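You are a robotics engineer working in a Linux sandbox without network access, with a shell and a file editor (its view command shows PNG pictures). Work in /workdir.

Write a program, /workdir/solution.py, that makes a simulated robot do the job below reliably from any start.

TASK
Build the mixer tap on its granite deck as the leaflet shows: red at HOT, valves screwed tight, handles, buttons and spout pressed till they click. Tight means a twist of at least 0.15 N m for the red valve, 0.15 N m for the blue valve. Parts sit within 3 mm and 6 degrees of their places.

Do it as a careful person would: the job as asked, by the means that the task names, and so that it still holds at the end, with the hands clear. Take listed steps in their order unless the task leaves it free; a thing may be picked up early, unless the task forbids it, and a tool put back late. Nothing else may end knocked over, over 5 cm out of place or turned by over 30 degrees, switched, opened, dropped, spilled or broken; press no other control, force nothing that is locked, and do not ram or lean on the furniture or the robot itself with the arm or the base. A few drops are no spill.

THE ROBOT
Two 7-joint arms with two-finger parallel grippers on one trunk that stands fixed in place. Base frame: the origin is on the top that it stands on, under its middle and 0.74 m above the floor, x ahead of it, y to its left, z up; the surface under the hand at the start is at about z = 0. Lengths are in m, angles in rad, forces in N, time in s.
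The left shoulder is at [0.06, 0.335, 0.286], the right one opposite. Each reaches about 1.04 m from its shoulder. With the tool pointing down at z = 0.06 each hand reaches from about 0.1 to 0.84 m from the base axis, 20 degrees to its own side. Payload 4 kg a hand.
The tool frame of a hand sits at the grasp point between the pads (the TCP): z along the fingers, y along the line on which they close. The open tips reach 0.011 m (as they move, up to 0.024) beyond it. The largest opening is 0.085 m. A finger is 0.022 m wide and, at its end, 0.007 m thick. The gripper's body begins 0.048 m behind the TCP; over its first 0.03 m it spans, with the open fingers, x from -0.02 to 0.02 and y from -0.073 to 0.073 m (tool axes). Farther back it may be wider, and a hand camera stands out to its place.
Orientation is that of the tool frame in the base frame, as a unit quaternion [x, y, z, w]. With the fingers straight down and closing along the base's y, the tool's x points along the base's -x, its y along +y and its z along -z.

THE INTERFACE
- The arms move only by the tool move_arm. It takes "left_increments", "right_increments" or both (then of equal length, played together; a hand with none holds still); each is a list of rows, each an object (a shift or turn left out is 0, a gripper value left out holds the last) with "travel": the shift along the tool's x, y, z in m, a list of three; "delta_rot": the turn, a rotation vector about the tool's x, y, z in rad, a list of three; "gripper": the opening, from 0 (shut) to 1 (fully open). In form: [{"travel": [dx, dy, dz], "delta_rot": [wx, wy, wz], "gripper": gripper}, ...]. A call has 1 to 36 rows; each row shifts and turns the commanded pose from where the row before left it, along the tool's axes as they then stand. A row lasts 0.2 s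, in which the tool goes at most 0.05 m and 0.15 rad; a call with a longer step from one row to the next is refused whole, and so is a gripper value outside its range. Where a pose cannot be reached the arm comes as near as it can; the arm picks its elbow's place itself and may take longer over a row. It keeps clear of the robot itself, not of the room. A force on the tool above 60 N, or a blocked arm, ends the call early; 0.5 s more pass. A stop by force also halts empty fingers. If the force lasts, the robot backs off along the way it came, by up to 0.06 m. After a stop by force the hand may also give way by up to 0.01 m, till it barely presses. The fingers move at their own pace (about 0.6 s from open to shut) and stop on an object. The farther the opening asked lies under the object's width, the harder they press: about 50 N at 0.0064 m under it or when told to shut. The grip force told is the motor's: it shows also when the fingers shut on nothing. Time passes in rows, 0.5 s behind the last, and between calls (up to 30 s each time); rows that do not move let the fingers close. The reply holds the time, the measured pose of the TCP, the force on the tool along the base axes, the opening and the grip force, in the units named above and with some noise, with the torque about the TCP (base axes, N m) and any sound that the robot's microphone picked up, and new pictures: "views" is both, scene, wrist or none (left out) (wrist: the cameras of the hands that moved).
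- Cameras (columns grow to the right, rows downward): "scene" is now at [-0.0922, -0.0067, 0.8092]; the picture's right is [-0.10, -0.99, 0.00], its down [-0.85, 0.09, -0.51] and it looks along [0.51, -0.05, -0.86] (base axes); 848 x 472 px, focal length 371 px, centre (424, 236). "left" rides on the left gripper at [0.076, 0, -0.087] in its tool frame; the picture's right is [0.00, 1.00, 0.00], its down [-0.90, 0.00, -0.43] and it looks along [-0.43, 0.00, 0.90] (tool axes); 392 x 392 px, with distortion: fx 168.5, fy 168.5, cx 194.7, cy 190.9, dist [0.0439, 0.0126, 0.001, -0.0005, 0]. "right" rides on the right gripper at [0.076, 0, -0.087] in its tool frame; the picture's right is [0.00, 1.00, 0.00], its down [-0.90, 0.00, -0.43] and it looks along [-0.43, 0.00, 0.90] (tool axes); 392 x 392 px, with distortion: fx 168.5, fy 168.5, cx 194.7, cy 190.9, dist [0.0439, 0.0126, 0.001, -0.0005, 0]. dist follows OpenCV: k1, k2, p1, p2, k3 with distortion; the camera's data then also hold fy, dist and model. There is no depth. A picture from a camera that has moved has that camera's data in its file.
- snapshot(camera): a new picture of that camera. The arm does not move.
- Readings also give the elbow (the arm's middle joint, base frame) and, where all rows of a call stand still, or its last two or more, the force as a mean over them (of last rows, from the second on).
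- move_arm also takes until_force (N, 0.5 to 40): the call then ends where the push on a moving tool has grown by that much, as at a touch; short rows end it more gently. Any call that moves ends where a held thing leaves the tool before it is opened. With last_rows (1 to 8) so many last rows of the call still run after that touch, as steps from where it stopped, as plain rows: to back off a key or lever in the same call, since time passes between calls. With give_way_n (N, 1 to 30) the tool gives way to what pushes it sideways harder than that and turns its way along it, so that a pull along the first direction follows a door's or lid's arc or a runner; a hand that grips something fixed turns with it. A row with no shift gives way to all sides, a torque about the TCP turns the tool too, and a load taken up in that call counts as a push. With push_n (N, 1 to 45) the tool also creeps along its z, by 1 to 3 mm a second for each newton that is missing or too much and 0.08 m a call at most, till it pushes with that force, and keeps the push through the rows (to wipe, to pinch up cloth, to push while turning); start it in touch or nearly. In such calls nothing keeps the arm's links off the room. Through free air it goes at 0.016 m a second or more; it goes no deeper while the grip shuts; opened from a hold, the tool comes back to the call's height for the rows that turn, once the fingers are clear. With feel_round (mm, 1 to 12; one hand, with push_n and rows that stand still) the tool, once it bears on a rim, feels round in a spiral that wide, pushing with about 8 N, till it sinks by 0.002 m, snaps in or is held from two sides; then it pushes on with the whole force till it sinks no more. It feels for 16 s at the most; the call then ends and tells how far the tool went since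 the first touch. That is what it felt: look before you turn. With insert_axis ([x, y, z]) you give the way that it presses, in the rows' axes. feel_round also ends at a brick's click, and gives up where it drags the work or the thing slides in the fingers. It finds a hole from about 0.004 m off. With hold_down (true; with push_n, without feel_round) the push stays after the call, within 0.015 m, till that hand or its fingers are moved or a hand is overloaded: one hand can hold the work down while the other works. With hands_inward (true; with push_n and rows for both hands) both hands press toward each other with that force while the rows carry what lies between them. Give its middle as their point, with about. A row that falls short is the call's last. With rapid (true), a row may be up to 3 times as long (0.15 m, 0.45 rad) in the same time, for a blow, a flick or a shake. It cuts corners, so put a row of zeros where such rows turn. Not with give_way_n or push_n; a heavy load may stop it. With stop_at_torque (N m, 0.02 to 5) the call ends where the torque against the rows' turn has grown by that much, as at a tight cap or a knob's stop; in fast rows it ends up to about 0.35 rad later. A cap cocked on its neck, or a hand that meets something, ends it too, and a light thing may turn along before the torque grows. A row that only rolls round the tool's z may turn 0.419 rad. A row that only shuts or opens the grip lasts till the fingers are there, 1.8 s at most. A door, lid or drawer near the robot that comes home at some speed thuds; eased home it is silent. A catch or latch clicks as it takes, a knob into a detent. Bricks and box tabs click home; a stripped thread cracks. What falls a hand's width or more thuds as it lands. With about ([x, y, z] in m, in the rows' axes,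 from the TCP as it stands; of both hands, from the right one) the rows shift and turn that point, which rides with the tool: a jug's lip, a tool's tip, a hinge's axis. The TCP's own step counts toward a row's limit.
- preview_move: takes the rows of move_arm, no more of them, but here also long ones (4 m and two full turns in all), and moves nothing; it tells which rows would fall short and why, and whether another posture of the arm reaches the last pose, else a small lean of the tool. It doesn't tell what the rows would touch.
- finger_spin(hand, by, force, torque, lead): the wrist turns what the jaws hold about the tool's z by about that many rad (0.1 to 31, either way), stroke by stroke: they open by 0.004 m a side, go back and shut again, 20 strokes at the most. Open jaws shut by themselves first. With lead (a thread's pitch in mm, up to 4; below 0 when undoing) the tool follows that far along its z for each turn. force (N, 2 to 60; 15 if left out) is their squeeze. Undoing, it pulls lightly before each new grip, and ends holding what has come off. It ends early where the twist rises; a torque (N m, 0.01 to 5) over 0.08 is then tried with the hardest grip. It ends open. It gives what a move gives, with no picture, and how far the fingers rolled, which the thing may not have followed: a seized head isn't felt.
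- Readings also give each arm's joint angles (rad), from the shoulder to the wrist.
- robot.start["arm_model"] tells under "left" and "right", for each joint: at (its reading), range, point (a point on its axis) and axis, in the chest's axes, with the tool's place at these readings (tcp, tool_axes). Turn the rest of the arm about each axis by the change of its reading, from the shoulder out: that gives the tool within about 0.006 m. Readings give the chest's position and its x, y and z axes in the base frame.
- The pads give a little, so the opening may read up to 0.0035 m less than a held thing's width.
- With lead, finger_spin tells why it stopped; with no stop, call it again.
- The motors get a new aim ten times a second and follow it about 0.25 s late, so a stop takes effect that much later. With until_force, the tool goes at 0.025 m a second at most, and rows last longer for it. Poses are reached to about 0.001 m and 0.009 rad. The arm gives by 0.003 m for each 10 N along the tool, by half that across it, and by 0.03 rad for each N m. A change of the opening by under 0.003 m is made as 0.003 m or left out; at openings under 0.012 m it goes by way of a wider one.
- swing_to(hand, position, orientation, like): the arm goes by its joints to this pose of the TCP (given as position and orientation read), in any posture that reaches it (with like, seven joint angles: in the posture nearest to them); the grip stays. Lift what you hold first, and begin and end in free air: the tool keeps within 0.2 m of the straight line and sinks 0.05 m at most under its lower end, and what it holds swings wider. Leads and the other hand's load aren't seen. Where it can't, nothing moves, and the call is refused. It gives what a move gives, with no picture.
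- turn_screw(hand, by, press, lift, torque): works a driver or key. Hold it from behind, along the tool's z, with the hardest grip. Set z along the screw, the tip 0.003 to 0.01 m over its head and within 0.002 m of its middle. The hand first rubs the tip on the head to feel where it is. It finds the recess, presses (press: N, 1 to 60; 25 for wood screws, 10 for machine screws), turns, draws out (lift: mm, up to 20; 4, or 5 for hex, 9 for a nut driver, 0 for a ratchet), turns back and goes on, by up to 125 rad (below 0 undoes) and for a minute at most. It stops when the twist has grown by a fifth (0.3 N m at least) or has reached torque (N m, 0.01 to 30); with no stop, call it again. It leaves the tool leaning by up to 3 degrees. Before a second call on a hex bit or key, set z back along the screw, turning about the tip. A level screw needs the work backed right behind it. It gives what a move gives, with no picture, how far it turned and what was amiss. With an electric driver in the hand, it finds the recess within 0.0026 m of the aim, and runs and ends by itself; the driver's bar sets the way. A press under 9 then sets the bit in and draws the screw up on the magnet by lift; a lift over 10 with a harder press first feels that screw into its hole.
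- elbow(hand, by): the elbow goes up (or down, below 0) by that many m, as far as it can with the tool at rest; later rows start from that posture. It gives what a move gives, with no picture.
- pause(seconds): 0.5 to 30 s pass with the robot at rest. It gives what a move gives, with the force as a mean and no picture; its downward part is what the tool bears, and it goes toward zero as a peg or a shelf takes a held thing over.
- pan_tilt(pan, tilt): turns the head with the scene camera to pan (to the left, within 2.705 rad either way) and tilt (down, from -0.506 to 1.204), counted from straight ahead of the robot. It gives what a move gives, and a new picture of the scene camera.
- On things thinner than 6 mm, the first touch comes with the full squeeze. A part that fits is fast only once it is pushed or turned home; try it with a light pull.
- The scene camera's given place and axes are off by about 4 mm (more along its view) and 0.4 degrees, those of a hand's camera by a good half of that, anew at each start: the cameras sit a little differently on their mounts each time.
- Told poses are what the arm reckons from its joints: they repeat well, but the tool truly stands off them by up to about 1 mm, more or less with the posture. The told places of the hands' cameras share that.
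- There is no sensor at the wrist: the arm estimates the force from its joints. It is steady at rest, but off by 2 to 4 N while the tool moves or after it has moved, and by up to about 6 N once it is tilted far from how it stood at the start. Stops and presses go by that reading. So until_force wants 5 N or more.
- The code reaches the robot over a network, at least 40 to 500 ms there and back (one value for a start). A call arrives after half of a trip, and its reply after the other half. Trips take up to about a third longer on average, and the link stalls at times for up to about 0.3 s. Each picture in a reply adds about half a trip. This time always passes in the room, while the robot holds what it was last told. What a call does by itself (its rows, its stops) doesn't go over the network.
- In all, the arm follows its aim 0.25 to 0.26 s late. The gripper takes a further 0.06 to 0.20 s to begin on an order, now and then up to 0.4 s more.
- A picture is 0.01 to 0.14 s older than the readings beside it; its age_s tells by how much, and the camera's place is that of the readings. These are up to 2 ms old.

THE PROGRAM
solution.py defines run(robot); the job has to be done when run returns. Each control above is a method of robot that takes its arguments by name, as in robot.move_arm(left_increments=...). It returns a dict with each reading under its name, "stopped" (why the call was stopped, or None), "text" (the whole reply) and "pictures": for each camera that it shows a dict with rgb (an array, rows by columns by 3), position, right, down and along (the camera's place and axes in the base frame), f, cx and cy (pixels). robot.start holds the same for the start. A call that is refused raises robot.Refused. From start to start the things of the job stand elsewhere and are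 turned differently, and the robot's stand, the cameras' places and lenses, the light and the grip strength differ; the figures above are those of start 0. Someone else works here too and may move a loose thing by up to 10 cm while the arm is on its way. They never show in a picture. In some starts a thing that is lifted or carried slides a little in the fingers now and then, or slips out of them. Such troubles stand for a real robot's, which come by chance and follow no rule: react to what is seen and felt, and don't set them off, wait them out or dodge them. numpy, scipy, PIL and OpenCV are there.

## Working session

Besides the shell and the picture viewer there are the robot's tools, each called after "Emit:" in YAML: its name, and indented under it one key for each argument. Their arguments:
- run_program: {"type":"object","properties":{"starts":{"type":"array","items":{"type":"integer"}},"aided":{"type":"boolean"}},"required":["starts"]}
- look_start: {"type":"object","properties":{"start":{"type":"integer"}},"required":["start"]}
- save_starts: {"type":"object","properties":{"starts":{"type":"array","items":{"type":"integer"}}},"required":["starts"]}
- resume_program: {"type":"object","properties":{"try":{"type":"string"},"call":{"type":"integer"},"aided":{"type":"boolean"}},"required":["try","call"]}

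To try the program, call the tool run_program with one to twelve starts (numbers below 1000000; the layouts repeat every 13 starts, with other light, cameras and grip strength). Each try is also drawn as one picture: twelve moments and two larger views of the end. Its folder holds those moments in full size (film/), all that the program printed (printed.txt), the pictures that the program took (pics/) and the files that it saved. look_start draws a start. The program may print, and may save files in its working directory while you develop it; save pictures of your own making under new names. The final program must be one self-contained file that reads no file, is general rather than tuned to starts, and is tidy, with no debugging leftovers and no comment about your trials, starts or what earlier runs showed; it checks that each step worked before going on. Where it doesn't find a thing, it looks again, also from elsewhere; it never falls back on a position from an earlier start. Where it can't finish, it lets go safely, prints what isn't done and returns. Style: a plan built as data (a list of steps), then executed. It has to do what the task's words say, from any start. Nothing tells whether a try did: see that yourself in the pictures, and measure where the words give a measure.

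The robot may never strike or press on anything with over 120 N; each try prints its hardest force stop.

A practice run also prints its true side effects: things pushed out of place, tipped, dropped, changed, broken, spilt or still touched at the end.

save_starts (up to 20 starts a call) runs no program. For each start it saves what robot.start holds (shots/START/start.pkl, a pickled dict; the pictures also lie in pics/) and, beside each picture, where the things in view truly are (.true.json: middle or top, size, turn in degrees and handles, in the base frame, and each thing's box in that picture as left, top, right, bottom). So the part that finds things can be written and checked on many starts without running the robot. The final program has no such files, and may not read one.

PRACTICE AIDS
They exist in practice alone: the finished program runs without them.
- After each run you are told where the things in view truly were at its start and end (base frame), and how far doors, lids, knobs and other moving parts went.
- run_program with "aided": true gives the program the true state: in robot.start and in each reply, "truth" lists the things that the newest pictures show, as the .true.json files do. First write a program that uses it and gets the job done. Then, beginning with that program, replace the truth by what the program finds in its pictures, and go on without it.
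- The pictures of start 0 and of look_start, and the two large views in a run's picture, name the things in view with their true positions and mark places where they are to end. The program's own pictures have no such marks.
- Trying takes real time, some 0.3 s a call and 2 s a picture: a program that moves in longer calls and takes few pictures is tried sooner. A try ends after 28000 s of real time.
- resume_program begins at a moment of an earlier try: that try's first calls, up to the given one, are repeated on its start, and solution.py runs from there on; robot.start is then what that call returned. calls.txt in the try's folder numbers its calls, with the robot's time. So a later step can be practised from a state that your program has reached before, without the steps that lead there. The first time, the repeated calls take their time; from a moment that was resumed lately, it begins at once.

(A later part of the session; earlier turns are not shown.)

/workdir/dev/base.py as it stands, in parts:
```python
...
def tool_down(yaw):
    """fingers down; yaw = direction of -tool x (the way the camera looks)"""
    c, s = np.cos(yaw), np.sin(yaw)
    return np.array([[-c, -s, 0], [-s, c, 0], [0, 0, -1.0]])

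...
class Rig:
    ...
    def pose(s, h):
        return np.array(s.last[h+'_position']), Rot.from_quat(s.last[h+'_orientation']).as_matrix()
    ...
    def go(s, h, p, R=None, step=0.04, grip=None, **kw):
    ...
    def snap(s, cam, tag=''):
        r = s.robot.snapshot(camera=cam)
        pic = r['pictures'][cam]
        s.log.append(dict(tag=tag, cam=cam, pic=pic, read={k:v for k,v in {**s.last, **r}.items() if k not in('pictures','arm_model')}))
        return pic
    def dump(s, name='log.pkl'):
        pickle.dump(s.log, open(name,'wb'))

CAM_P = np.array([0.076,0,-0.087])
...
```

View /workdir/v/a.png

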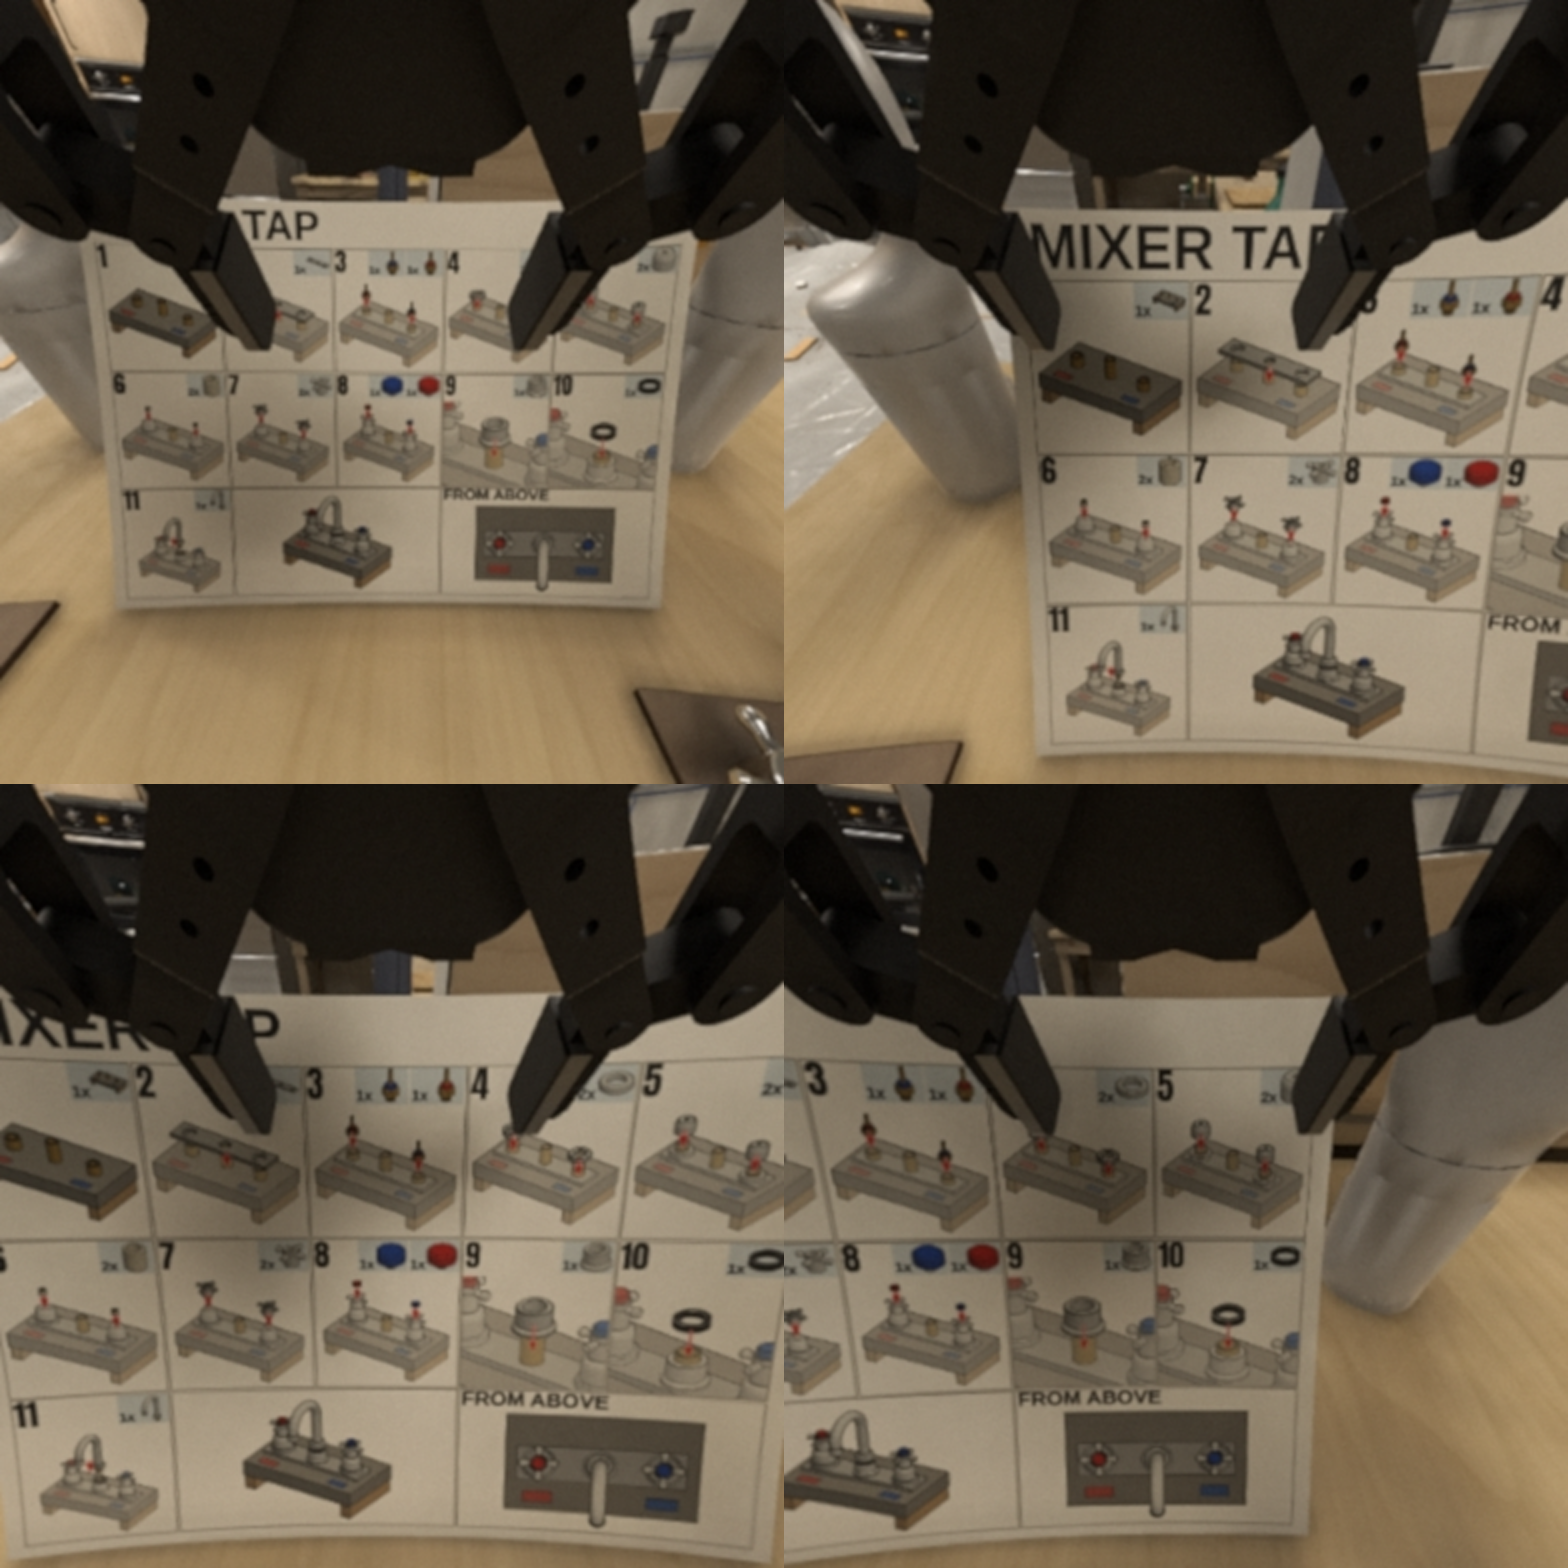

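```bash
cd /workdir; python3 -c "
import sys; sys.path.insert(0,'dev')
from base import *
L=pickle.load(open('runs/003_start8/log.pkl','rb'))
def br(a): return np.clip(a.astype(float)*1.5,0,255).astype(np.uint8)
ims=[cv2.resize(br(l['pic']['rgb'][::-1,::-1,::-1][120:340]),None,fx=4,fy=4,interpolation=cv2.INTER_CUBIC) for l in L]
cv2.imwrite('v/a.png',np.vstack([ims[4],ims[5]]))
print(L[0]['read']['text']); print(L[0]['read']['truth'])
"; cat runs/003_start8/printed.txt | head -3
```

```text
taken
[{'name': 'granite tap deck', 'centre': [0.487, -0.025, 0.062], 'size': [0.28, 0.16, 0.123], 'yaw': 85.0, 'tilt': 0, 'foot_top_z': [0.0, 0.123]}, {'name': 'cover plate', 'centre': [0.421, -0.403, 0.022], 'size': [0.244, 0.056, 0.01], 'yaw': -178.0, 'tilt': 0, 'foot_top_z': [0.017, 0.027]}, {'name': 'flat rosette', 'centre': [0.528, -0.268, 0.014], 'size': [0.052, 0.052, 0.01], 'yaw': 92.0, 'tilt': 0, 'foot_top_z': [0.009, 0.019]}, {'name': 'bell shroud', 'centre': [0.566, 0.216, 0.024], 'size': [0.041, 0.041, 0.03], 'yaw': 92.0, 'tilt': 0, 'foot_top_z': [0.009, 0.039]}, {'name': 'spline sleeve', 'centre': [0.563, 0.284, 0.017], 'size': [0.015, 0.015, 0.016], 'yaw': 92.0, 'tilt': 0, 'foot_top_z': [0.009, 0.025]}, {'name': 'flat rosette', 'centre': [0.453, -0.271, 0.014], 'size': [0.052, 0.052, 0.01], 'yaw': 92.0, 'tilt': 0, 'foot_top_z': [0.009, 0.019]}, {'name': 'bell shroud', 'centre': [0.496, 0.214, 0.024], 'size': [0.041, 0.041, 0.03], 'yaw': 92.0, 'tilt': 0, 'foot_top_z': [0.009, 0.039]}, {'name': 'spline sleeve', 'centre': [0.503, 0.282, 0.017], 'size': [0.015, 0.015, 0.016], 'yaw': 92.0, 'tilt': 0, 'foot_top_z': [0.009, 0.025]}, {'name': 'tall spout collar', 'centre': [0.372, -0.285, 0.024], 'size': [0.042, 0.042, 0.03], 'yaw': 92.0, 'tilt': 0, 'foot_top_z': [0.009, 0.039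]}, {'name': 'spout bush', 'centre': [0.303, -0.322, 0.014], 'size': [0.037, 0.037, 0.01], 'yaw': 92.0, 'tilt': 0, 'foot_top_z': [0.009, 0.019]}, {'name': 'red valve', 'centre': [0.459, -0.336, 0.04], 'size': [0.028, 0.025, 0.056], 'yaw': 92.0, 'tilt': 0, 'foot_top_z': [0.012, 0.068]}, {'name': 'cross handle', 'centre': [0.42, 0.219, 0.026], 'size': [0.058, 0.058, 0.033], 'yaw': 92.0, 'tilt': 0, 'foot_top_z': [0.009, 0.042]}, {'name': 'red button', 'centre': [0.501, 0.347, 0.018], 'size': [0.022, 0.022, 0.016], 'yaw': 92.0, 'tilt': 0, 'foot_top_z': [0.011, 0.026]}, {'name': 'blue valve', 'centre': [0.529, -0.334, 0.04], 'size': [0.028, 0.025, 0.056], 'yaw': 92.0, 'tilt': 0, 'foot_top_z': [0.012, 0.068]}, {'name': 'cross handle', 'centre': [0.34, 0.216, 0.026], 'size': [0.058, 0.058, 0.033], 'yaw': 92.0, 'tilt': 0, 'foot_top_z': [0.009, 0.042]}, {'name': 'blue button', 'centre': [0.558, 0.349, 0.018], 'size': [0.022, 0.022, 0.016], 'yaw': 92.0, 'tilt': 0, 'foot_top_z': [0.011, 0.026]}]
right go [ 0.47 -0.08  0.34] err [-0.2  0.4  0.9] [ 0.003 -0.003 -0.001] J [0.539, 0.41, -0.012, 1.229, 0.005, 1.506, 0.993] F [-0.4, 1.6, -1.7]
right go [ 0.47 -0.08  0.34] err [ 0.   0.6 -1.2] [ 0.  0. -0.] J [0.73, 0.41, 0.297, 1.246, -0.117, 1.501, -0.407] F [-1.7, 1.5, -1.2]
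right go [0.2758 0.0141 0.2531] err [ 0.1 -0.   0.1] [ 0.001  0.    -0.001] J [0.878, 0.529, 0.175, 1.445, -0.38, 1.574, -0.586] F [1.5, 2.5, -1.8]
```

View /workdir/v/a.png

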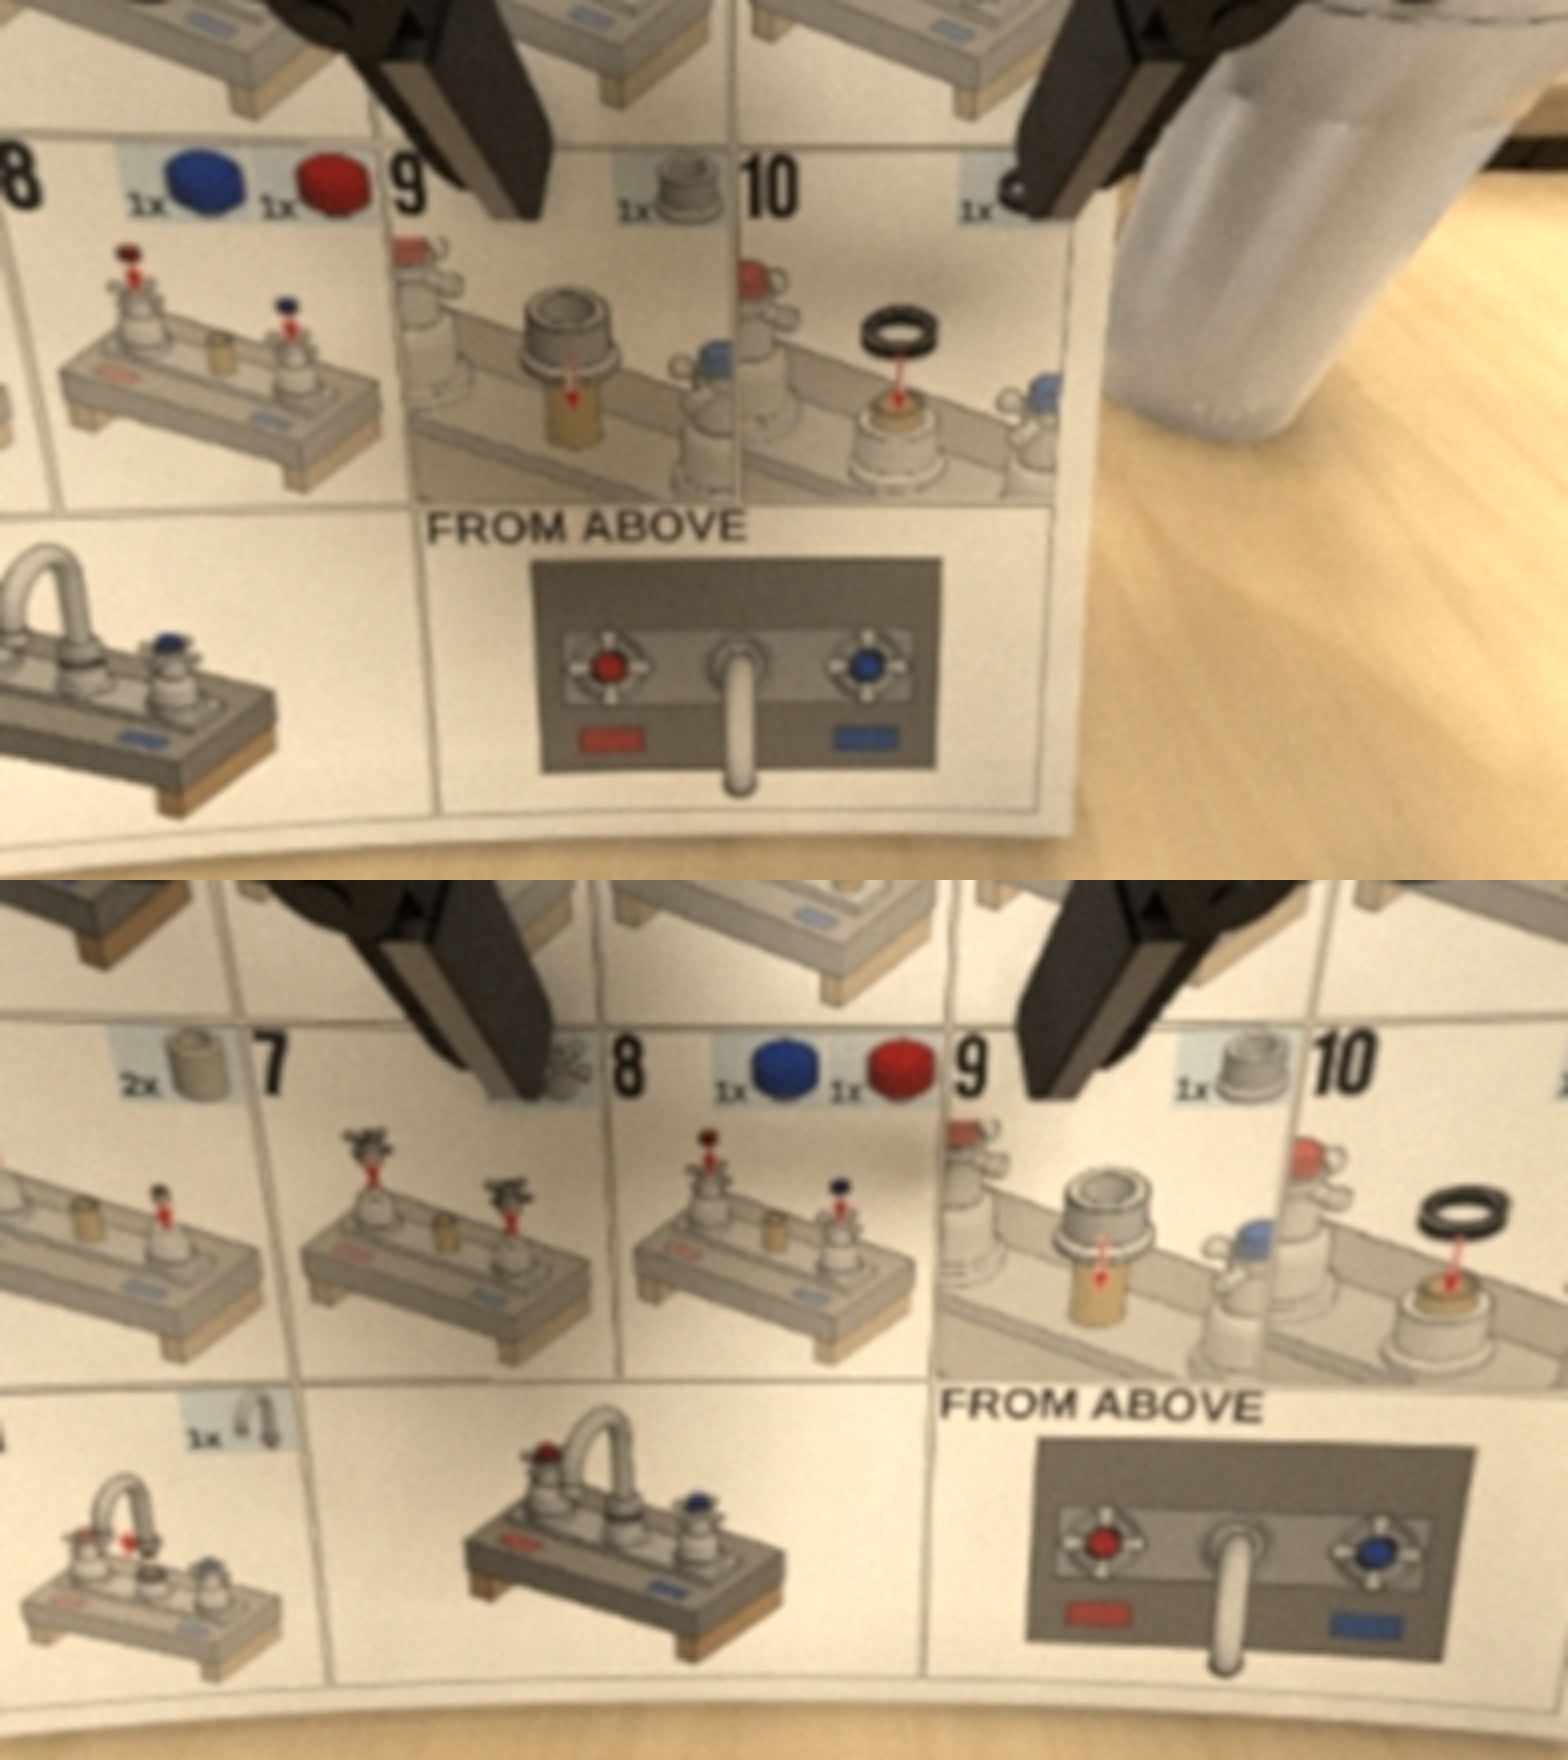

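View /workdir/runs/003_start8/film.png

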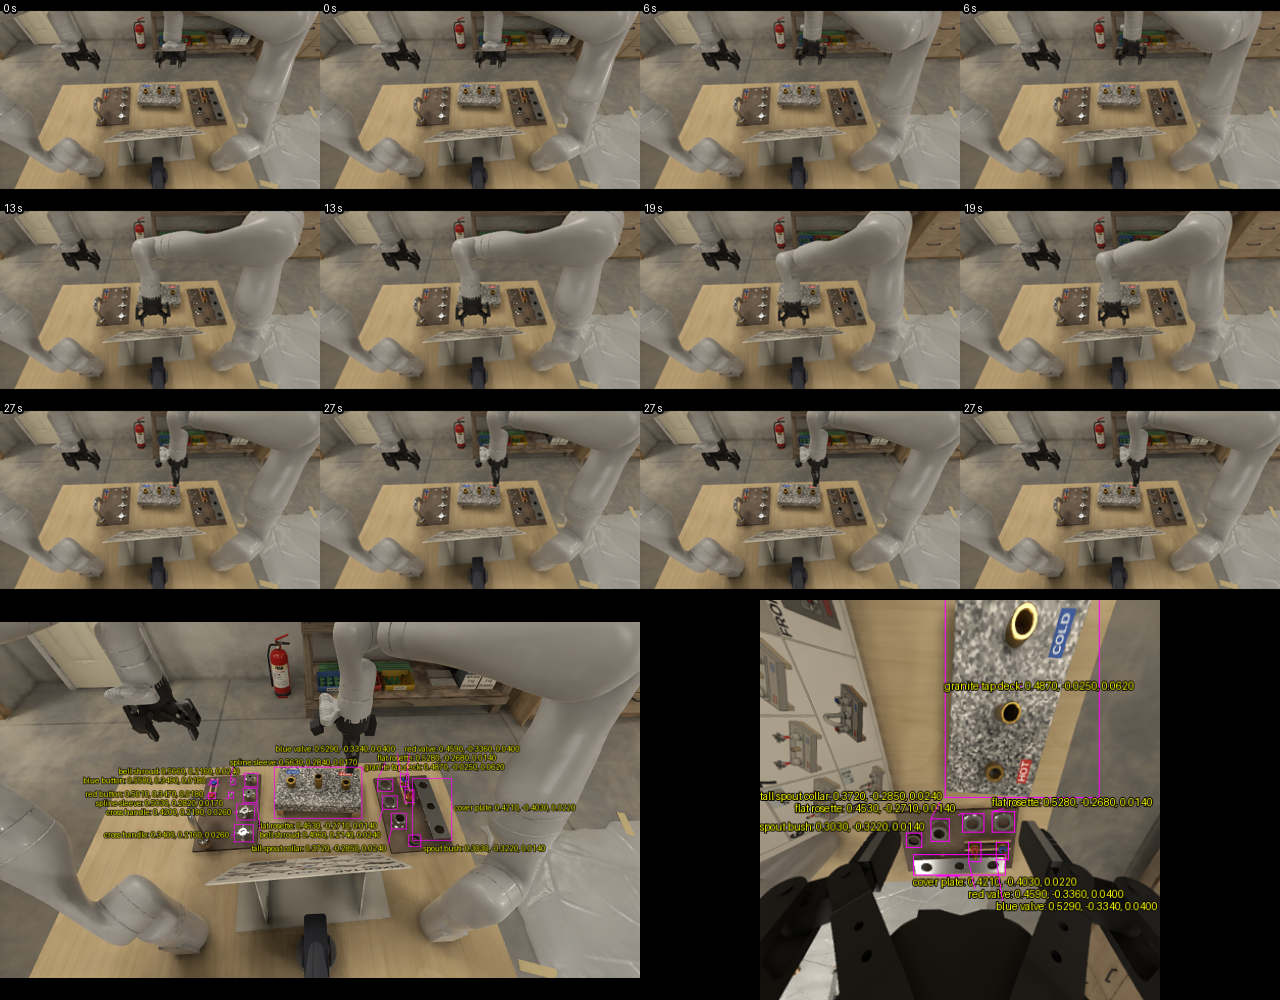

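```bash
cd /workdir; cat > dev/p2.py <<'EOF'
def run(robot):
    g = Rig(robot)
    T = robot.start['truth']
    def get(n,i=0): return [t for t in T if t['name']==n][i]
    def frame(t):
        a = np.radians(t['yaw']-90); return a, np.array([np.cos(a),np.sin(a),0]), np.array([-np.sin(a),np.cos(a),0])
    Z = np.array([0,0,1.])
    def view(h, tgt, yaw, pitch, d, tag, safe):
        # pitch: camera axis from the vertical
        f = np.array([np.cos(yaw),np.sin(yaw),0]); a = f*np.sin(pitch)-Z*np.cos(pitch)
        R = Rot.from_rotvec(np.cross(-Z,f)*(pitch-0.443)).as_matrix()@tool_down(yaw)
        p = tgt-a*d-R@CAM_P
        if p[2]<safe: p = p-a*(safe-p[2])/np.cos(pitch)
        g.go(h,p,R); g.snap(h,tag)
    # right arm: deck + right mat
    g.go('left',[0.36,0.28,0.39])
    d = get('granite tap deck'); a,u,v = frame(d); c = np.array(d['centre']); c[2]=0.1
    g.go('right', c+0.25*Z, tool_down(a))
    for k in (1,0,-1):
        view('right', c+0.015*u+k*0.09*v, a, 0.2, 0.12, 'deck', 0.145)
        view('right', c+0.015*u+k*0.09*v, a, 0.443, 0.12, 'deck', 0.145)
    g.go('right', c+0.1*Z, tool_down(a-1.57))
    for k in (1,0,-1):
        view('right', c+0.015*u+k*0.09*v, a-1.57, 0.9, 0.12, 'deckside', 0.145)
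    a,u,v = frame(get('red valve'))
    for n,i,safe in [('flat rosette',1,0.085),('tall spout collar',0,0.07),('spout bush',0,0.07),('red valve',0,0.085),('cover plate',0,0.085)]:
        c = np.array(get(n,i)['centre'])
        p,R = g.pose('right'); g.go('right',[p[0],p[1],max(p[2],0.17)])
        g.go('right', [c[0],c[1],0.17], tool_down(a-1.57))
        view('right', c, a-1.57, 0.1, 0.12, n, safe)
        view('right', c, a-1.57, 0.443, 0.12, n, safe)
        view('right', c, a-1.57, 0.7, 0.12, n, safe)
    c = np.array(get('red valve')['centre'])
    p,R = g.pose('right'); g.go('right',[p[0],p[1],0.2])
    g.go('right',[c[0],c[1],0.2],tool_down(a))
    view('right', c, a, 0.8, 0.10, 'valve', 0.06)
    p,R = g.pose('right'); g.go('right',[p[0],p[1],0.3], tool_down(a))
    # left arm
    a,u,v = frame(get('red button'))
    for n,i,safe,yaw in [('bell shroud',1,0.06,0),('spline sleeve',1,0.055,0),('cross handle',0,0.06,0)]:
        c = np.array(get(n,i)['centre'])
        g.go('left', [c[0],c[1],0.3 if n=='bell shroud' else 0.12], tool_down(a+yaw))
        view('left', c, a+yaw, 0.1, 0.12, n, safe)
        view('left', c, a+yaw, 0.443, 0.12, n, safe)
    p,R = g.pose('left'); g.go('left',[p[0],p[1],0.3])
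    c = np.array(get('red button')['centre'])
    g.go('left', [c[0],c[1],0.3], tool_down(a+1.57))
    s = c-0.125*u; s[2]=0.12
    view('left', s, a+1.57, 0.1, 0.25, 'spout', 0.27)
    view('left', s, a+1.57, 0.9, 0.3, 'spout', 0.27)
    view('left', s-0.02*Z, a+1.57, 1.2, 0.22, 'spout', 0.15)
    g.dump()
EOF
cat dev/base.py dev/p2.py > solution.py
```

```text
(no output)
```

Emit:
run_program:
  starts: [3]
  aided: true

```text
start 3: the program ran to its end; ended at 106 s after 89 calls; force stops 0; side effects: mixer leaflet is still touched; picture: runs/004_start3/film.png
truly, at the start (base frame, m): granite tap deck middle [0.454, -0.142, 0.062], turned 125.0 degrees; cover plate middle [0.74, -0.372, 0.022], turned -138.0 degrees; flat rosette middle [0.737, -0.2, 0.014], turned 132.0 degrees; bell shroud middle [0.395, 0.12, 0.024], turned 131.0 degrees; spline sleeve middle [0.35, 0.171, 0.017], turned 131.0 degrees; flat rosette middle [0.681, -0.25, 0.014], turned 132.0 degrees; bell shroud middle [0.342, 0.074, 0.024], turned 131.0 degrees; spline sleeve middle [0.305, 0.131, 0.017], turned 131.0 degrees; tall spout collar middle [0.627, -0.312, 0.024], turned 132.0 degrees; spout bush middle [0.598, -0.385, 0.014], turned 132.0 degrees; red valve middle [0.727, -0.297, 0.04], turned 132.0 degrees; cross handle middle [0.28, 0.03, 0.026], turned 131.0 degrees; red button middle [0.262, 0.18, 0.018], turned 131.0 degrees; blue valve middle [0.779, -0.251, 0.04], turned 132.0 degrees; cross handle middle [0.22, -0.023, 0.026], turned 131.0 degrees; blue button middle [0.305, 0.218, 0.018], turned 131.0 degrees
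truly, at the end (base frame, m): granite tap deck middle [0.454, -0.142, 0.062], turned 125.0 degrees; cover plate middle [0.74, -0.372, 0.022], turned -138.0 degrees; flat rosette middle [0.737, -0.2, 0.014], turned 132.0 degrees; bell shroud middle [0.395, 0.12, 0.024], turned 131.0 degrees; spline sleeve middle [0.35, 0.171, 0.017], turned 131.0 degrees; flat rosette middle [0.681, -0.25, 0.014], turned 132.0 degrees; bell shroud middle [0.342, 0.074, 0.024], turned 131.0 degrees; spline sleeve middle [0.305, 0.131, 0.017], turned 131.0 degrees; tall spout collar middle [0.627, -0.312, 0.024], turned 132.0 degrees; spout bush middle [0.598, -0.385, 0.014], turned 132.0 degrees; red valve middle [0.727, -0.297, 0.04], turned 132.0 degrees; cross handle middle [0.28, 0.03, 0.026], turned 131.0 degrees; red button middle [0.262, 0.18, 0.018], turned 131.0 degrees; blue valve middle [0.779, -0.251, 0.04], turned 132.0 degrees; cross handle middle [0.22, -0.023, 0.026], turned 131.0 degrees; blue button middle [0.305, 0.218, 0.018], turned 131.0 degrees

STOP stopped in row 3 (right hand): the arm was blocked (upper arm on something outside); the commanded pose is now the measured one
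right go [ 0.7452 -0.2806  0.06  ] err [ -4.3 -25.   99.9] [0.094 0.144 0.185] J [-0.4, 1.405, -1.827, 1.0, 1.623, 1.663, 3.063] F [-1.6, -0.9, -1.7]
right go [ 0.7409 -0.3056  0.3   ] err [   1.1   -0.4 -134.5] [ 0.068 -0.217  0.198] J [-0.401, 1.395, -1.826, 1.002, 1.623, 1.66, 3.061] F [-1.0, 1.0, 0.0]
left go [0.342 0.074 0.3  ] err [ 0.2 -0.5 -0.3] [-0.001  0.002 -0.002] J [0.688, 0.194, -0.056, 1.667, 0.009, 1.281, 1.679] F [0.5, 0.1, -0.3]
left go [0.3631 0.0923 0.06  ] err [ 0.  -0.1  0. ] [-0.004 -0.001  0.004] J [0.316, 0.661, -0.145, 1.937, -0.335, 0.723, 2.265] F [1.7, -0.7, -1.3]
left go [0.3553 0.0856 0.06  ] err [ 0.6  0.3 -0.2] [0.002 0.001 0.001] J [0.763, 0.564, 0.108, 2.054, -0.117, 0.527, 1.855] F [-0.2, -0.5, -1.3]
left go [0.305 0.131 0.12 ] err [-0.7  0.2  0.1] [ 0.004 -0.     0.002] J [0.812, 0.316, 0.166, 2.21, -0.091, 0.618, 1.848] F [1.0, -1.2, -2.7]
left go [0.3259 0.1492 0.055 ] err [ 0.1 -0.2 -0.1] [-0.005 -0.004 -0.007] J [0.18, 0.607, -0.187, 2.124, -0.325, 0.616, 2.361] F [-1.2, -1.3, -1.7]
left go [0.3176 0.142  0.055 ] err [0.7 0.6 1. ] [ 0.005  0.008 -0.004] J [0.681, 0.492, 0.086, 2.262, -0.131, 0.389, 1.939] F [0.2, -1.2, -1.8]
left go [0.28 0.03 0.12] err [-2.  -0.9 -1.2] [ 0.003 -0.007  0.007] J [1.072, 0.417, 0.168, 2.037, -0.094, 0.693, 1.587] F [0.6, 0.1, -2.0]
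left go [0.3012 0.0484 0.06  ] err [ 0.6  0.3 -0.1] [-0.003 -0.001 -0.005] J [0.433, 0.625, -0.213, 2.049, -0.374, 0.597, 2.133] F [0.9, -0.7, -1.3]
left go [0.294  0.0422 0.06  ] err [-0.6  0.8 -0.2] [ 0.002  0.005 -0.002] J [0.956, 0.546, 0.103, 2.096, -0.122, 0.503, 1.662] F [0.9, -1.5, -2.2]
left go [0.2934 0.043  0.3   ] err [ 0.6 -1.1  0.4] [-0.001 -0.003  0.   ] J [0.997, 0.164, 0.136, 1.702, -0.028, 1.276, 1.571] F [-0.5, -1.2, -2.8]
left go [0.262 0.18  0.3  ] err [ 0.  -0.4  0.1] [-0.     0.004 -0.002] J [0.939, -0.129, 0.267, 1.998, 0.035, 1.265, 0.168] F [-0.4, -2.3, -2.7]
left go [0.1569 0.1104 0.27  ] err [-0.7  1.  -0.2] [ 0.002 -0.002  0.005] J [1.004, -0.367, -0.222, 2.307, 0.058, 0.876, -0.394] F [0.3, -1.4, -3.6]
left go [ 0.2585 -0.0066  0.27  ] err [ 0.9 -0.5 -0.3] [-0.007 -0.003  0.004] J [0.962, 0.572, -0.037, 1.3, -0.051, 1.726, -0.136] F [-1.2, 0.8, 0.1]
left go [0.2267 0.03   0.1687] err [-1.4  0.8  0.2] [ 0.004  0.003 -0.002] J [0.956, 0.792, -0.049, 1.419, -0.065, 1.681, -0.133] F [1.6, -0.7, 0.6]
```

```bash
cd /workdir; cat runs/004_start3/printed.txt | cut -c1-220 | head -50
```

```text
left go [0.36 0.28 0.39] err [-0.4  0.4  0.7] [0.002 0.    0.   ] J [-0.089, -0.019, -0.239, 1.609, -0.007, 1.55, 2.993] F [-0.4, -0.7, -2.0]
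right go [ 0.454 -0.142  0.35 ] err [0.1 0.1 1.2] [-0.001  0.002  0.003] J [-0.065, 0.398, -0.785, 1.339, 0.278, 1.518, 3.054] F [1.9, 1.5, -0.6]
right go [ 0.4334 -0.0465  0.145 ] err [ 0.8 -1.2 -0.3] [ 0.002 -0.005  0.003] J [0.283, 0.81, -0.67, 1.388, 0.426, 1.344, 2.752] F [-0.4, 0.3, -0.6]
right go [ 0.4256 -0.052   0.145 ] err [-0.7  0.   0.4] [ 0.002  0.001 -0.005] J [0.201, 0.642, -0.703, 1.691, 0.482, 0.99, 2.681] F [-0.3, 1.2, 0.6]
right go [ 0.485  -0.1203  0.145 ] err [ 0.5  0.7 -1. ] [-0.005  0.001 -0.004] J [0.126, 0.826, -0.667, 1.361, 0.461, 1.372, 2.918] F [1.2, 0.5, 0.2]
right go [ 0.4772 -0.1257  0.145 ] err [-0.   0.3 -0.3] [0.002 0.001 0.003] J [0.019, 0.651, -0.688, 1.672, 0.478, 0.995, 2.873] F [0.7, 0.9, 0.0]
right go [ 0.5367 -0.194   0.145 ] err [-0.8  0.3 -0.3] [-0.004 -0.005  0.001] J [-0.052, 0.885, -0.757, 1.288, 0.574, 1.436, 3.026] F [1.6, 2.4, 0.3]
right go [ 0.5289 -0.1994  0.145 ] err [ 0.9 -0.3  0. ] [0.006 0.008 0.002] J [-0.239, 0.771, -0.888, 1.58, 0.653, 1.119, 2.939] F [1.2, -0.3, -1.0]
right go [ 0.454 -0.142  0.2  ] err [-0.7 -0.2  0.3] [-0.005  0.003  0.001] J [0.051, 0.471, -0.567, 1.696, 0.283, 1.054, 1.475] F [0.6, 0.1, -1.6]
right go [ 0.4111 -0.0546  0.145 ] err [-0.1 -0.5 -0.5] [-0.001 -0.007 -0.004] J [0.728, 0.641, -0.358, 1.688, 0.696, 1.168, 0.759] F [-1.6, 0.4, 0.3]
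right go [ 0.4627 -0.1283  0.145 ] err [-0.  -0.1 -0.7] [-0.003  0.008 -0.004] J [0.539, 0.593, -0.332, 1.768, 0.738, 1.051, 0.902] F [0.2, 0.3, 2.7]
right go [ 0.5143 -0.202   0.145 ] err [-0.6 -0.6  0.6] [ 0.005 -0.003  0.001] J [0.367, 0.581, -0.295, 1.782, 0.778, 0.972, 1.056] F [1.9, 1.3, -0.6]
right go [ 0.5137 -0.2026  0.17  ] err [-0.4  0.6  0.1] [-0.002  0.001 -0.002] J [0.354, 0.541, -0.312, 1.756, 0.745, 1.023, 1.105] F [0.4, 0.8, -0.3]
right go [ 0.681 -0.25   0.17 ] err [ 0.5 -0.7 -0.9] [-0.001  0.003  0.004] J [-0.073, 0.927, -0.51, 0.934, 0.407, 1.365, 1.96] F [1.6, 1.5, -1.0]
right go [ 0.6973 -0.2681  0.085 ] err [-0.9  0.2 -0.6] [-0.001  0.002  0.001] J [-0.136, 1.278, -0.578, 0.492, 0.272, 1.644, 2.182] F [-1.2, 0.5, -4.8]
right go [ 0.6817 -0.2508  0.085 ] err [ 0.9 -0.8  1.1] [ 0.003 -0.003 -0.005] J [-0.07, 1.005, -0.471, 1.044, 0.433, 1.18, 1.939] F [-1.9, 1.0, -0.9]
right go [ 0.6684 -0.236   0.085 ] err [-0.  0.  0.] [-0.001 -0.003  0.007] J [0.099, 0.883, -0.321, 1.312, 0.606, 0.948, 1.649] F [0.1, 1.1, 0.1]
right go [ 0.6684 -0.236   0.17  ] err [-0.2  0.9  0.5] [-0.001  0.003 -0.002] J [0.082, 0.784, -0.367, 1.216, 0.55, 1.129, 1.737] F [-0.7, 1.8, 0.4]
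right go [ 0.627 -0.312  0.17 ] err [-0.3  0.5  0. ] [-0.004  0.002 -0.003] J [-0.222, 0.777, -0.496, 1.241, 0.36, 1.208, 2.03] F [-0.4, -0.2, -0.3]
right go [ 0.645 -0.332  0.07 ] err [ 0.5 -0.6  0.4] [ 0.005 -0.     0.004] J [-0.309, 1.143, -0.543, 0.874, 0.241, 1.442, 2.241] F [-0.2, -0.8, -0.1]
right go [ 0.6356 -0.3216  0.07  ] err [-0.  -0.9 -0.6] [ 0.002 -0.001  0.001] J [-0.211, 0.911, -0.435, 1.312, 0.407, 1.005, 2.009] F [2.3, 0.1, -0.3]
right go [ 0.6285 -0.3137  0.07  ] err [0.3 0.2 0.5] [-0.005  0.    -0.002] J [-0.016, 0.794, -0.26, 1.555, 0.6, 0.752, 1.717] F [1.3, 1.8, 0.8]
right go [ 0.6288 -0.3135  0.17  ] err [-0.7  0.1 -0.2] [-0.    -0.    -0.002] J [-0.059, 0.658, -0.339, 1.456, 0.517, 0.977, 1.831] F [0.5, -0.5, -0.1]
right go [ 0.598 -0.385  0.17 ] err [0.6 1.  0.4] [ 0.002 -0.001  0.006] J [-0.351, 0.712, -0.454, 1.349, 0.319, 1.154, 2.161] F [-0.7, 1.3, -2.3]
right go [ 0.6154 -0.4042  0.07  ] err [-0.7 -1.1  0. ] [-0.001 -0.001 -0.003] J [-0.435, 1.089, -0.494, 0.988, 0.216, 1.4, 2.37] F [-0.1, -0.3, -3.0]
right go [ 0.6035 -0.3911  0.07  ] err [-0.4  0.2 -0.5] [0.002 0.004 0.002] J [-0.335, 0.852, -0.4, 1.436, 0.372, 0.934, 2.138] F [0.1, -0.1, -0.6]
right go [ 0.5939 -0.3804  0.07  ] err [0.7 0.4 1. ] [-0.002 -0.005  0.   ] J [-0.113, 0.721, -0.201, 1.707, 0.581, 0.63, 1.819] F [0.3, 1.9, 0.5]
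right go [ 0.5946 -0.38    0.17  ] err [-0.5  0.2  0. ] [ 0.001  0.002 -0.   ] J [-0.178, 0.574, -0.3, 1.604, 0.483, 0.873, 1.948] F [0.9, 0.9, 0.2]
right go [ 0.727 -0.297  0.17 ] err [-0.2 -0.1 -1.2] [0.004 0.    0.002] J [-0.054, 1.037, -0.374, 0.651, 0.323, 1.494, 2.133] F [0.1, 0.0, 0.0]
right go [ 0.7451 -0.3171  0.085 ] err [-7.   6.5 28. ] [-0.009 -0.12   0.001] J [-0.061, 1.37, -0.415, 0.08, 0.237, 1.843, 2.297] F [1.3, 0.3, -0.2]
right go [ 0.736  -0.3069  0.085 ] err [ 0.1  0.4 -0.1] [ 0.003  0.003 -0.001] J [-0.075, 1.126, -0.356, 0.73, 0.328, 1.328, 2.138] F [-0.4, -0.4, -1.9]
right go [ 0.7291 -0.2993  0.085 ] err [-0.7 -0.8 -1. ] [-0.007  0.005 -0.002] J [0.033, 0.97, -0.232, 1.093, 0.48, 0.997, 1.909] F [-1.4, 2.7, -1.0]
right go [ 0.7284 -0.3001  0.17  ] err [0.  1.3 0.4] [ 0.001  0.002 -0.   ] J [0.028, 0.883, -0.265, 0.984, 0.447, 1.185, 1.976] F [0.4, 1.0, -0.4]
right go [ 0.74  -0.372  0.17 ] err [0.4 0.1 1.1] [ 0.    -0.004 -0.001] J [-0.141, 1.08, -0.349, 0.543, 0.311, 1.545, 2.269] F [0.1, 1.0, 0.1]
right go [ 0.7569 -0.3907  0.085 ] err [-11.3  10.2  48.4] [-0.    -0.205  0.002] J [-0.122, 1.349, -0.358, 0.042, 0.258, 1.855, 2.388] F [-1.7, 0.5, -0.5]
right go [ 0.7432 -0.3756  0.085 ] err [ 0.1  0.6 -0.1] [ 0.003 -0.003  0.001] J [-0.124, 1.133, -0.199, 0.682, 0.188, 1.339, 2.299] F [-0.7, 2.8, -0.8]
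right go [ 0.7319 -0.3631  0.085 ] err [-0.7 -0.   0. ] [-0.004  0.002 -0.   ] J [-0.021, 0.951, -0.126, 1.11, 0.367, 0.946, 2.066] F [0.0, 1.0, -1.3]
right go [ 0.7312 -0.3631  0.2   ] err [ 0.2 -0.3  0.9] [-0.001  0.003 -0.002] J [-0.031, 0.843, -0.162, 0.948, 0.34, 1.21, 2.142] F [1.2, -0.6, -0.7]
right go [ 0.727 -0.297  0.2  ] err [  2.2 -15.7  -0.1] [ 0.047 -0.044  0.36 ] J [-0.267, 1.229, -1.518, 0.707, 1.349, 1.747, 3.061] F [1.8, 2.9, -1.0]
STOP stopped in row 3 (right hand): the arm was blocked (upper arm on something outside); the commanded pose is now the measured one
right go [ 0.7452 -0.2806  0.06  ] err [ -4.3 -25.   99.9] [0.094 0.144 0.185] J [-0.4, 1.405, -1.827, 1.0, 1.623, 1.663, 3.063] F [-1.6, -0.9, -1.7]
right go [ 0.7409 -0.3056  0.3   ] err [   1.1   -0.4 -134.5] [ 0.068 -0.217  0.198] J [-0.401, 1.395, -1.826, 1.002, 1.623, 1.66, 3.061] F [-1.0, 1.0, 0.0]
left go [0.342 0.074 0.3  ] err [ 0.2 -0.5 -0.3] [-0.001  0.002 -0.002] J [0.688, 0.194, -0.056, 1.667, 0.009, 1.281, 1.679] F [0.5, 0.1, -0.3]
left go [0.3631 0.0923 0.06  ] err [ 0.  -0.1  0. ] [-0.004 -0.001  0.004] J [0.316, 0.661, -0.145, 1.937, -0.335, 0.723, 2.265] F [1.7, -0.7, -1.3]
left go [0.3553 0.0856 0.06  ] err [ 0.6  0.3 -0.2] [0.002 0.001 0.001] J [0.763, 0.564, 0.108, 2.054, -0.117, 0.527, 1.855] F [-0.2, -0.5, -1.3]
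left go [0.305 0.131 0.12 ] err [-0.7  0.2  0.1] [ 0.004 -0.     0.002] J [0.812, 0.316, 0.166, 2.21, -0.091, 0.618, 1.848] F [1.0, -1.2, -2.7]
left go [0.3259 0.1492 0.055 ] err [ 0.1 -0.2 -0.1] [-0.005 -0.004 -0.007] J [0.18, 0.607, -0.187, 2.124, -0.325, 0.616, 2.361] F [-1.2, -1.3, -1.7]
left go [0.3176 0.142  0.055 ] err [0.7 0.6 1. ] [ 0.005  0.008 -0.004] J [0.681, 0.492, 0.086, 2.262, -0.131, 0.389, 1.939] F [0.2, -1.2, -1.8]
left go [0.28 0.03 0.12] err [-2.  -0.9 -1.2] [ 0.003 -0.007  0.007] J [1.072, 0.417, 0.168, 2.037, -0.094, 0.693, 1.587] F [0.6, 0.1, -2.0]
left go [0.3012 0.0484 0.06  ] err [ 0.6  0.3 -0.1] [-0.003 -0.001 -0.005] J [0.433, 0.625, -0.213, 2.049, -0.374, 0.597, 2.133] F [0.9, -0.7, -1.3]
```

View /workdir/runs/004_start3/film.png

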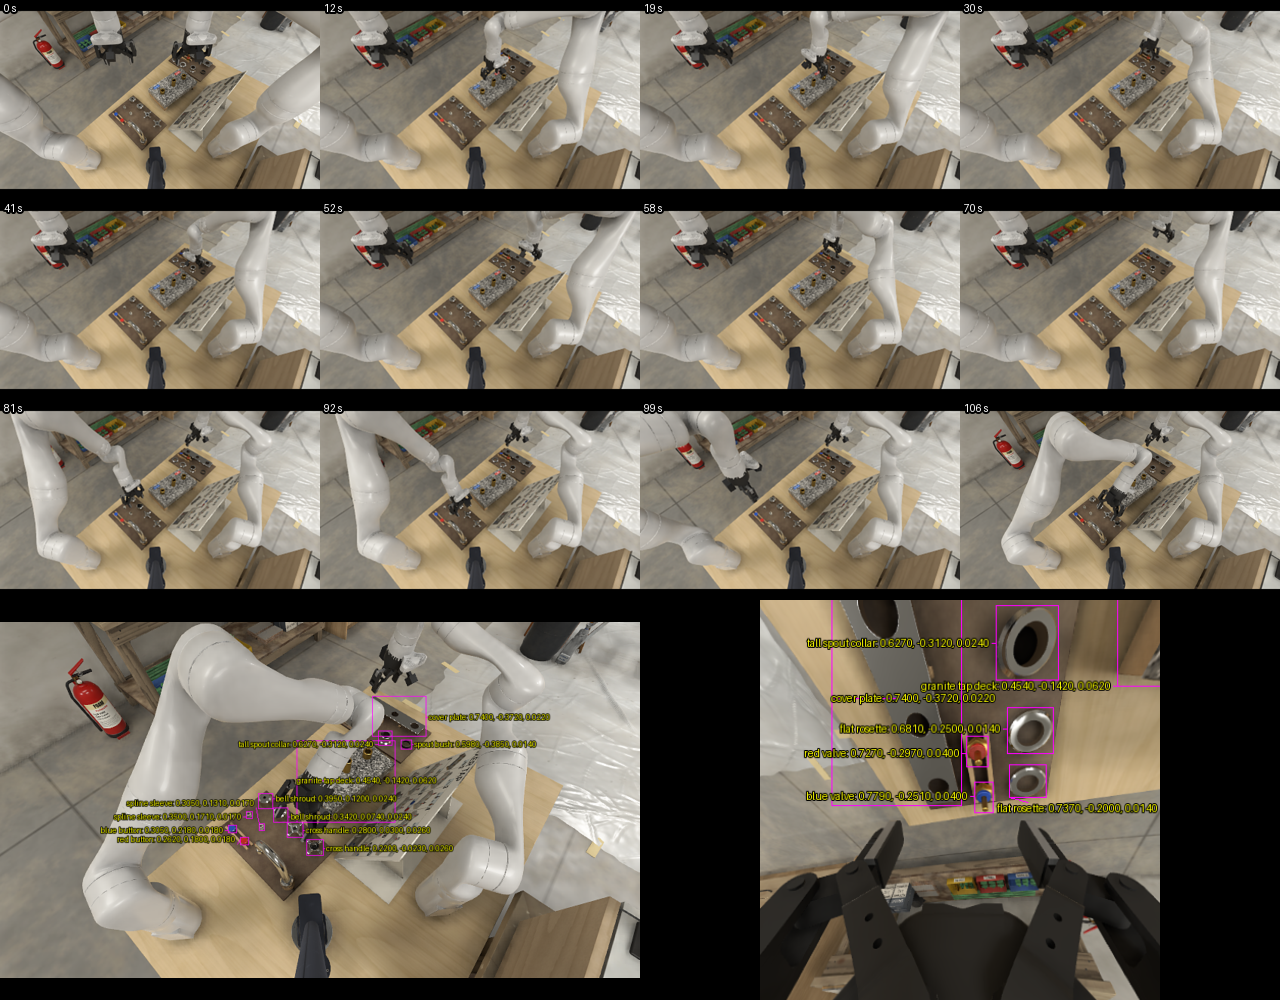

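```bash
cd /workdir; cat > dev/show.py <<'EOF'
import sys,pickle,cv2,numpy as np
# show.py log.pkl out idx,idx.. [x0,y0,x1,y1] scale cols gamma
L=pickle.load(open(sys.argv[1],'rb'))
idx=[int(i) for i in sys.argv[3].split(',')] if sys.argv[3]!='all' else range(len(L))
x0,y0,x1,y1=[int(i) for i in sys.argv[4].split(',')]
k=float(sys.argv[5]); cols=int(sys.argv[6]); gam=float(sys.argv[7]) if len(sys.argv)>7 else 0.8
ims=[]
for i in idx:
    im=L[i]['pic']['rgb'][y0:y1,x0:x1,::-1]
    im=(255*(im/255.)**gam).astype(np.uint8)
    im=cv2.resize(im,None,fx=k,fy=k,interpolation=cv2.INTER_CUBIC)
    cv2.putText(im,f"{i} {L[i]['tag']}",(5,18),0,0.55,(0,255,255),1)
    ims.append(im)
while len(ims)%cols: ims.append(ims[0]*0)
cv2.imwrite(sys.argv[2],np.vstack([np.hstack(ims[i:i+cols]) for i in range(0,len(ims),cols)]))
EOF
python3 dev/show.py runs/004_start3/log.pkl v/a.png all 0,0,392,280 0.8 6
python3 dev/show.py runs/004_start3/log.pkl v/b.png 0,1,2,3,6,7 70,60,320,260 3 2
```

```text
(no output)
```

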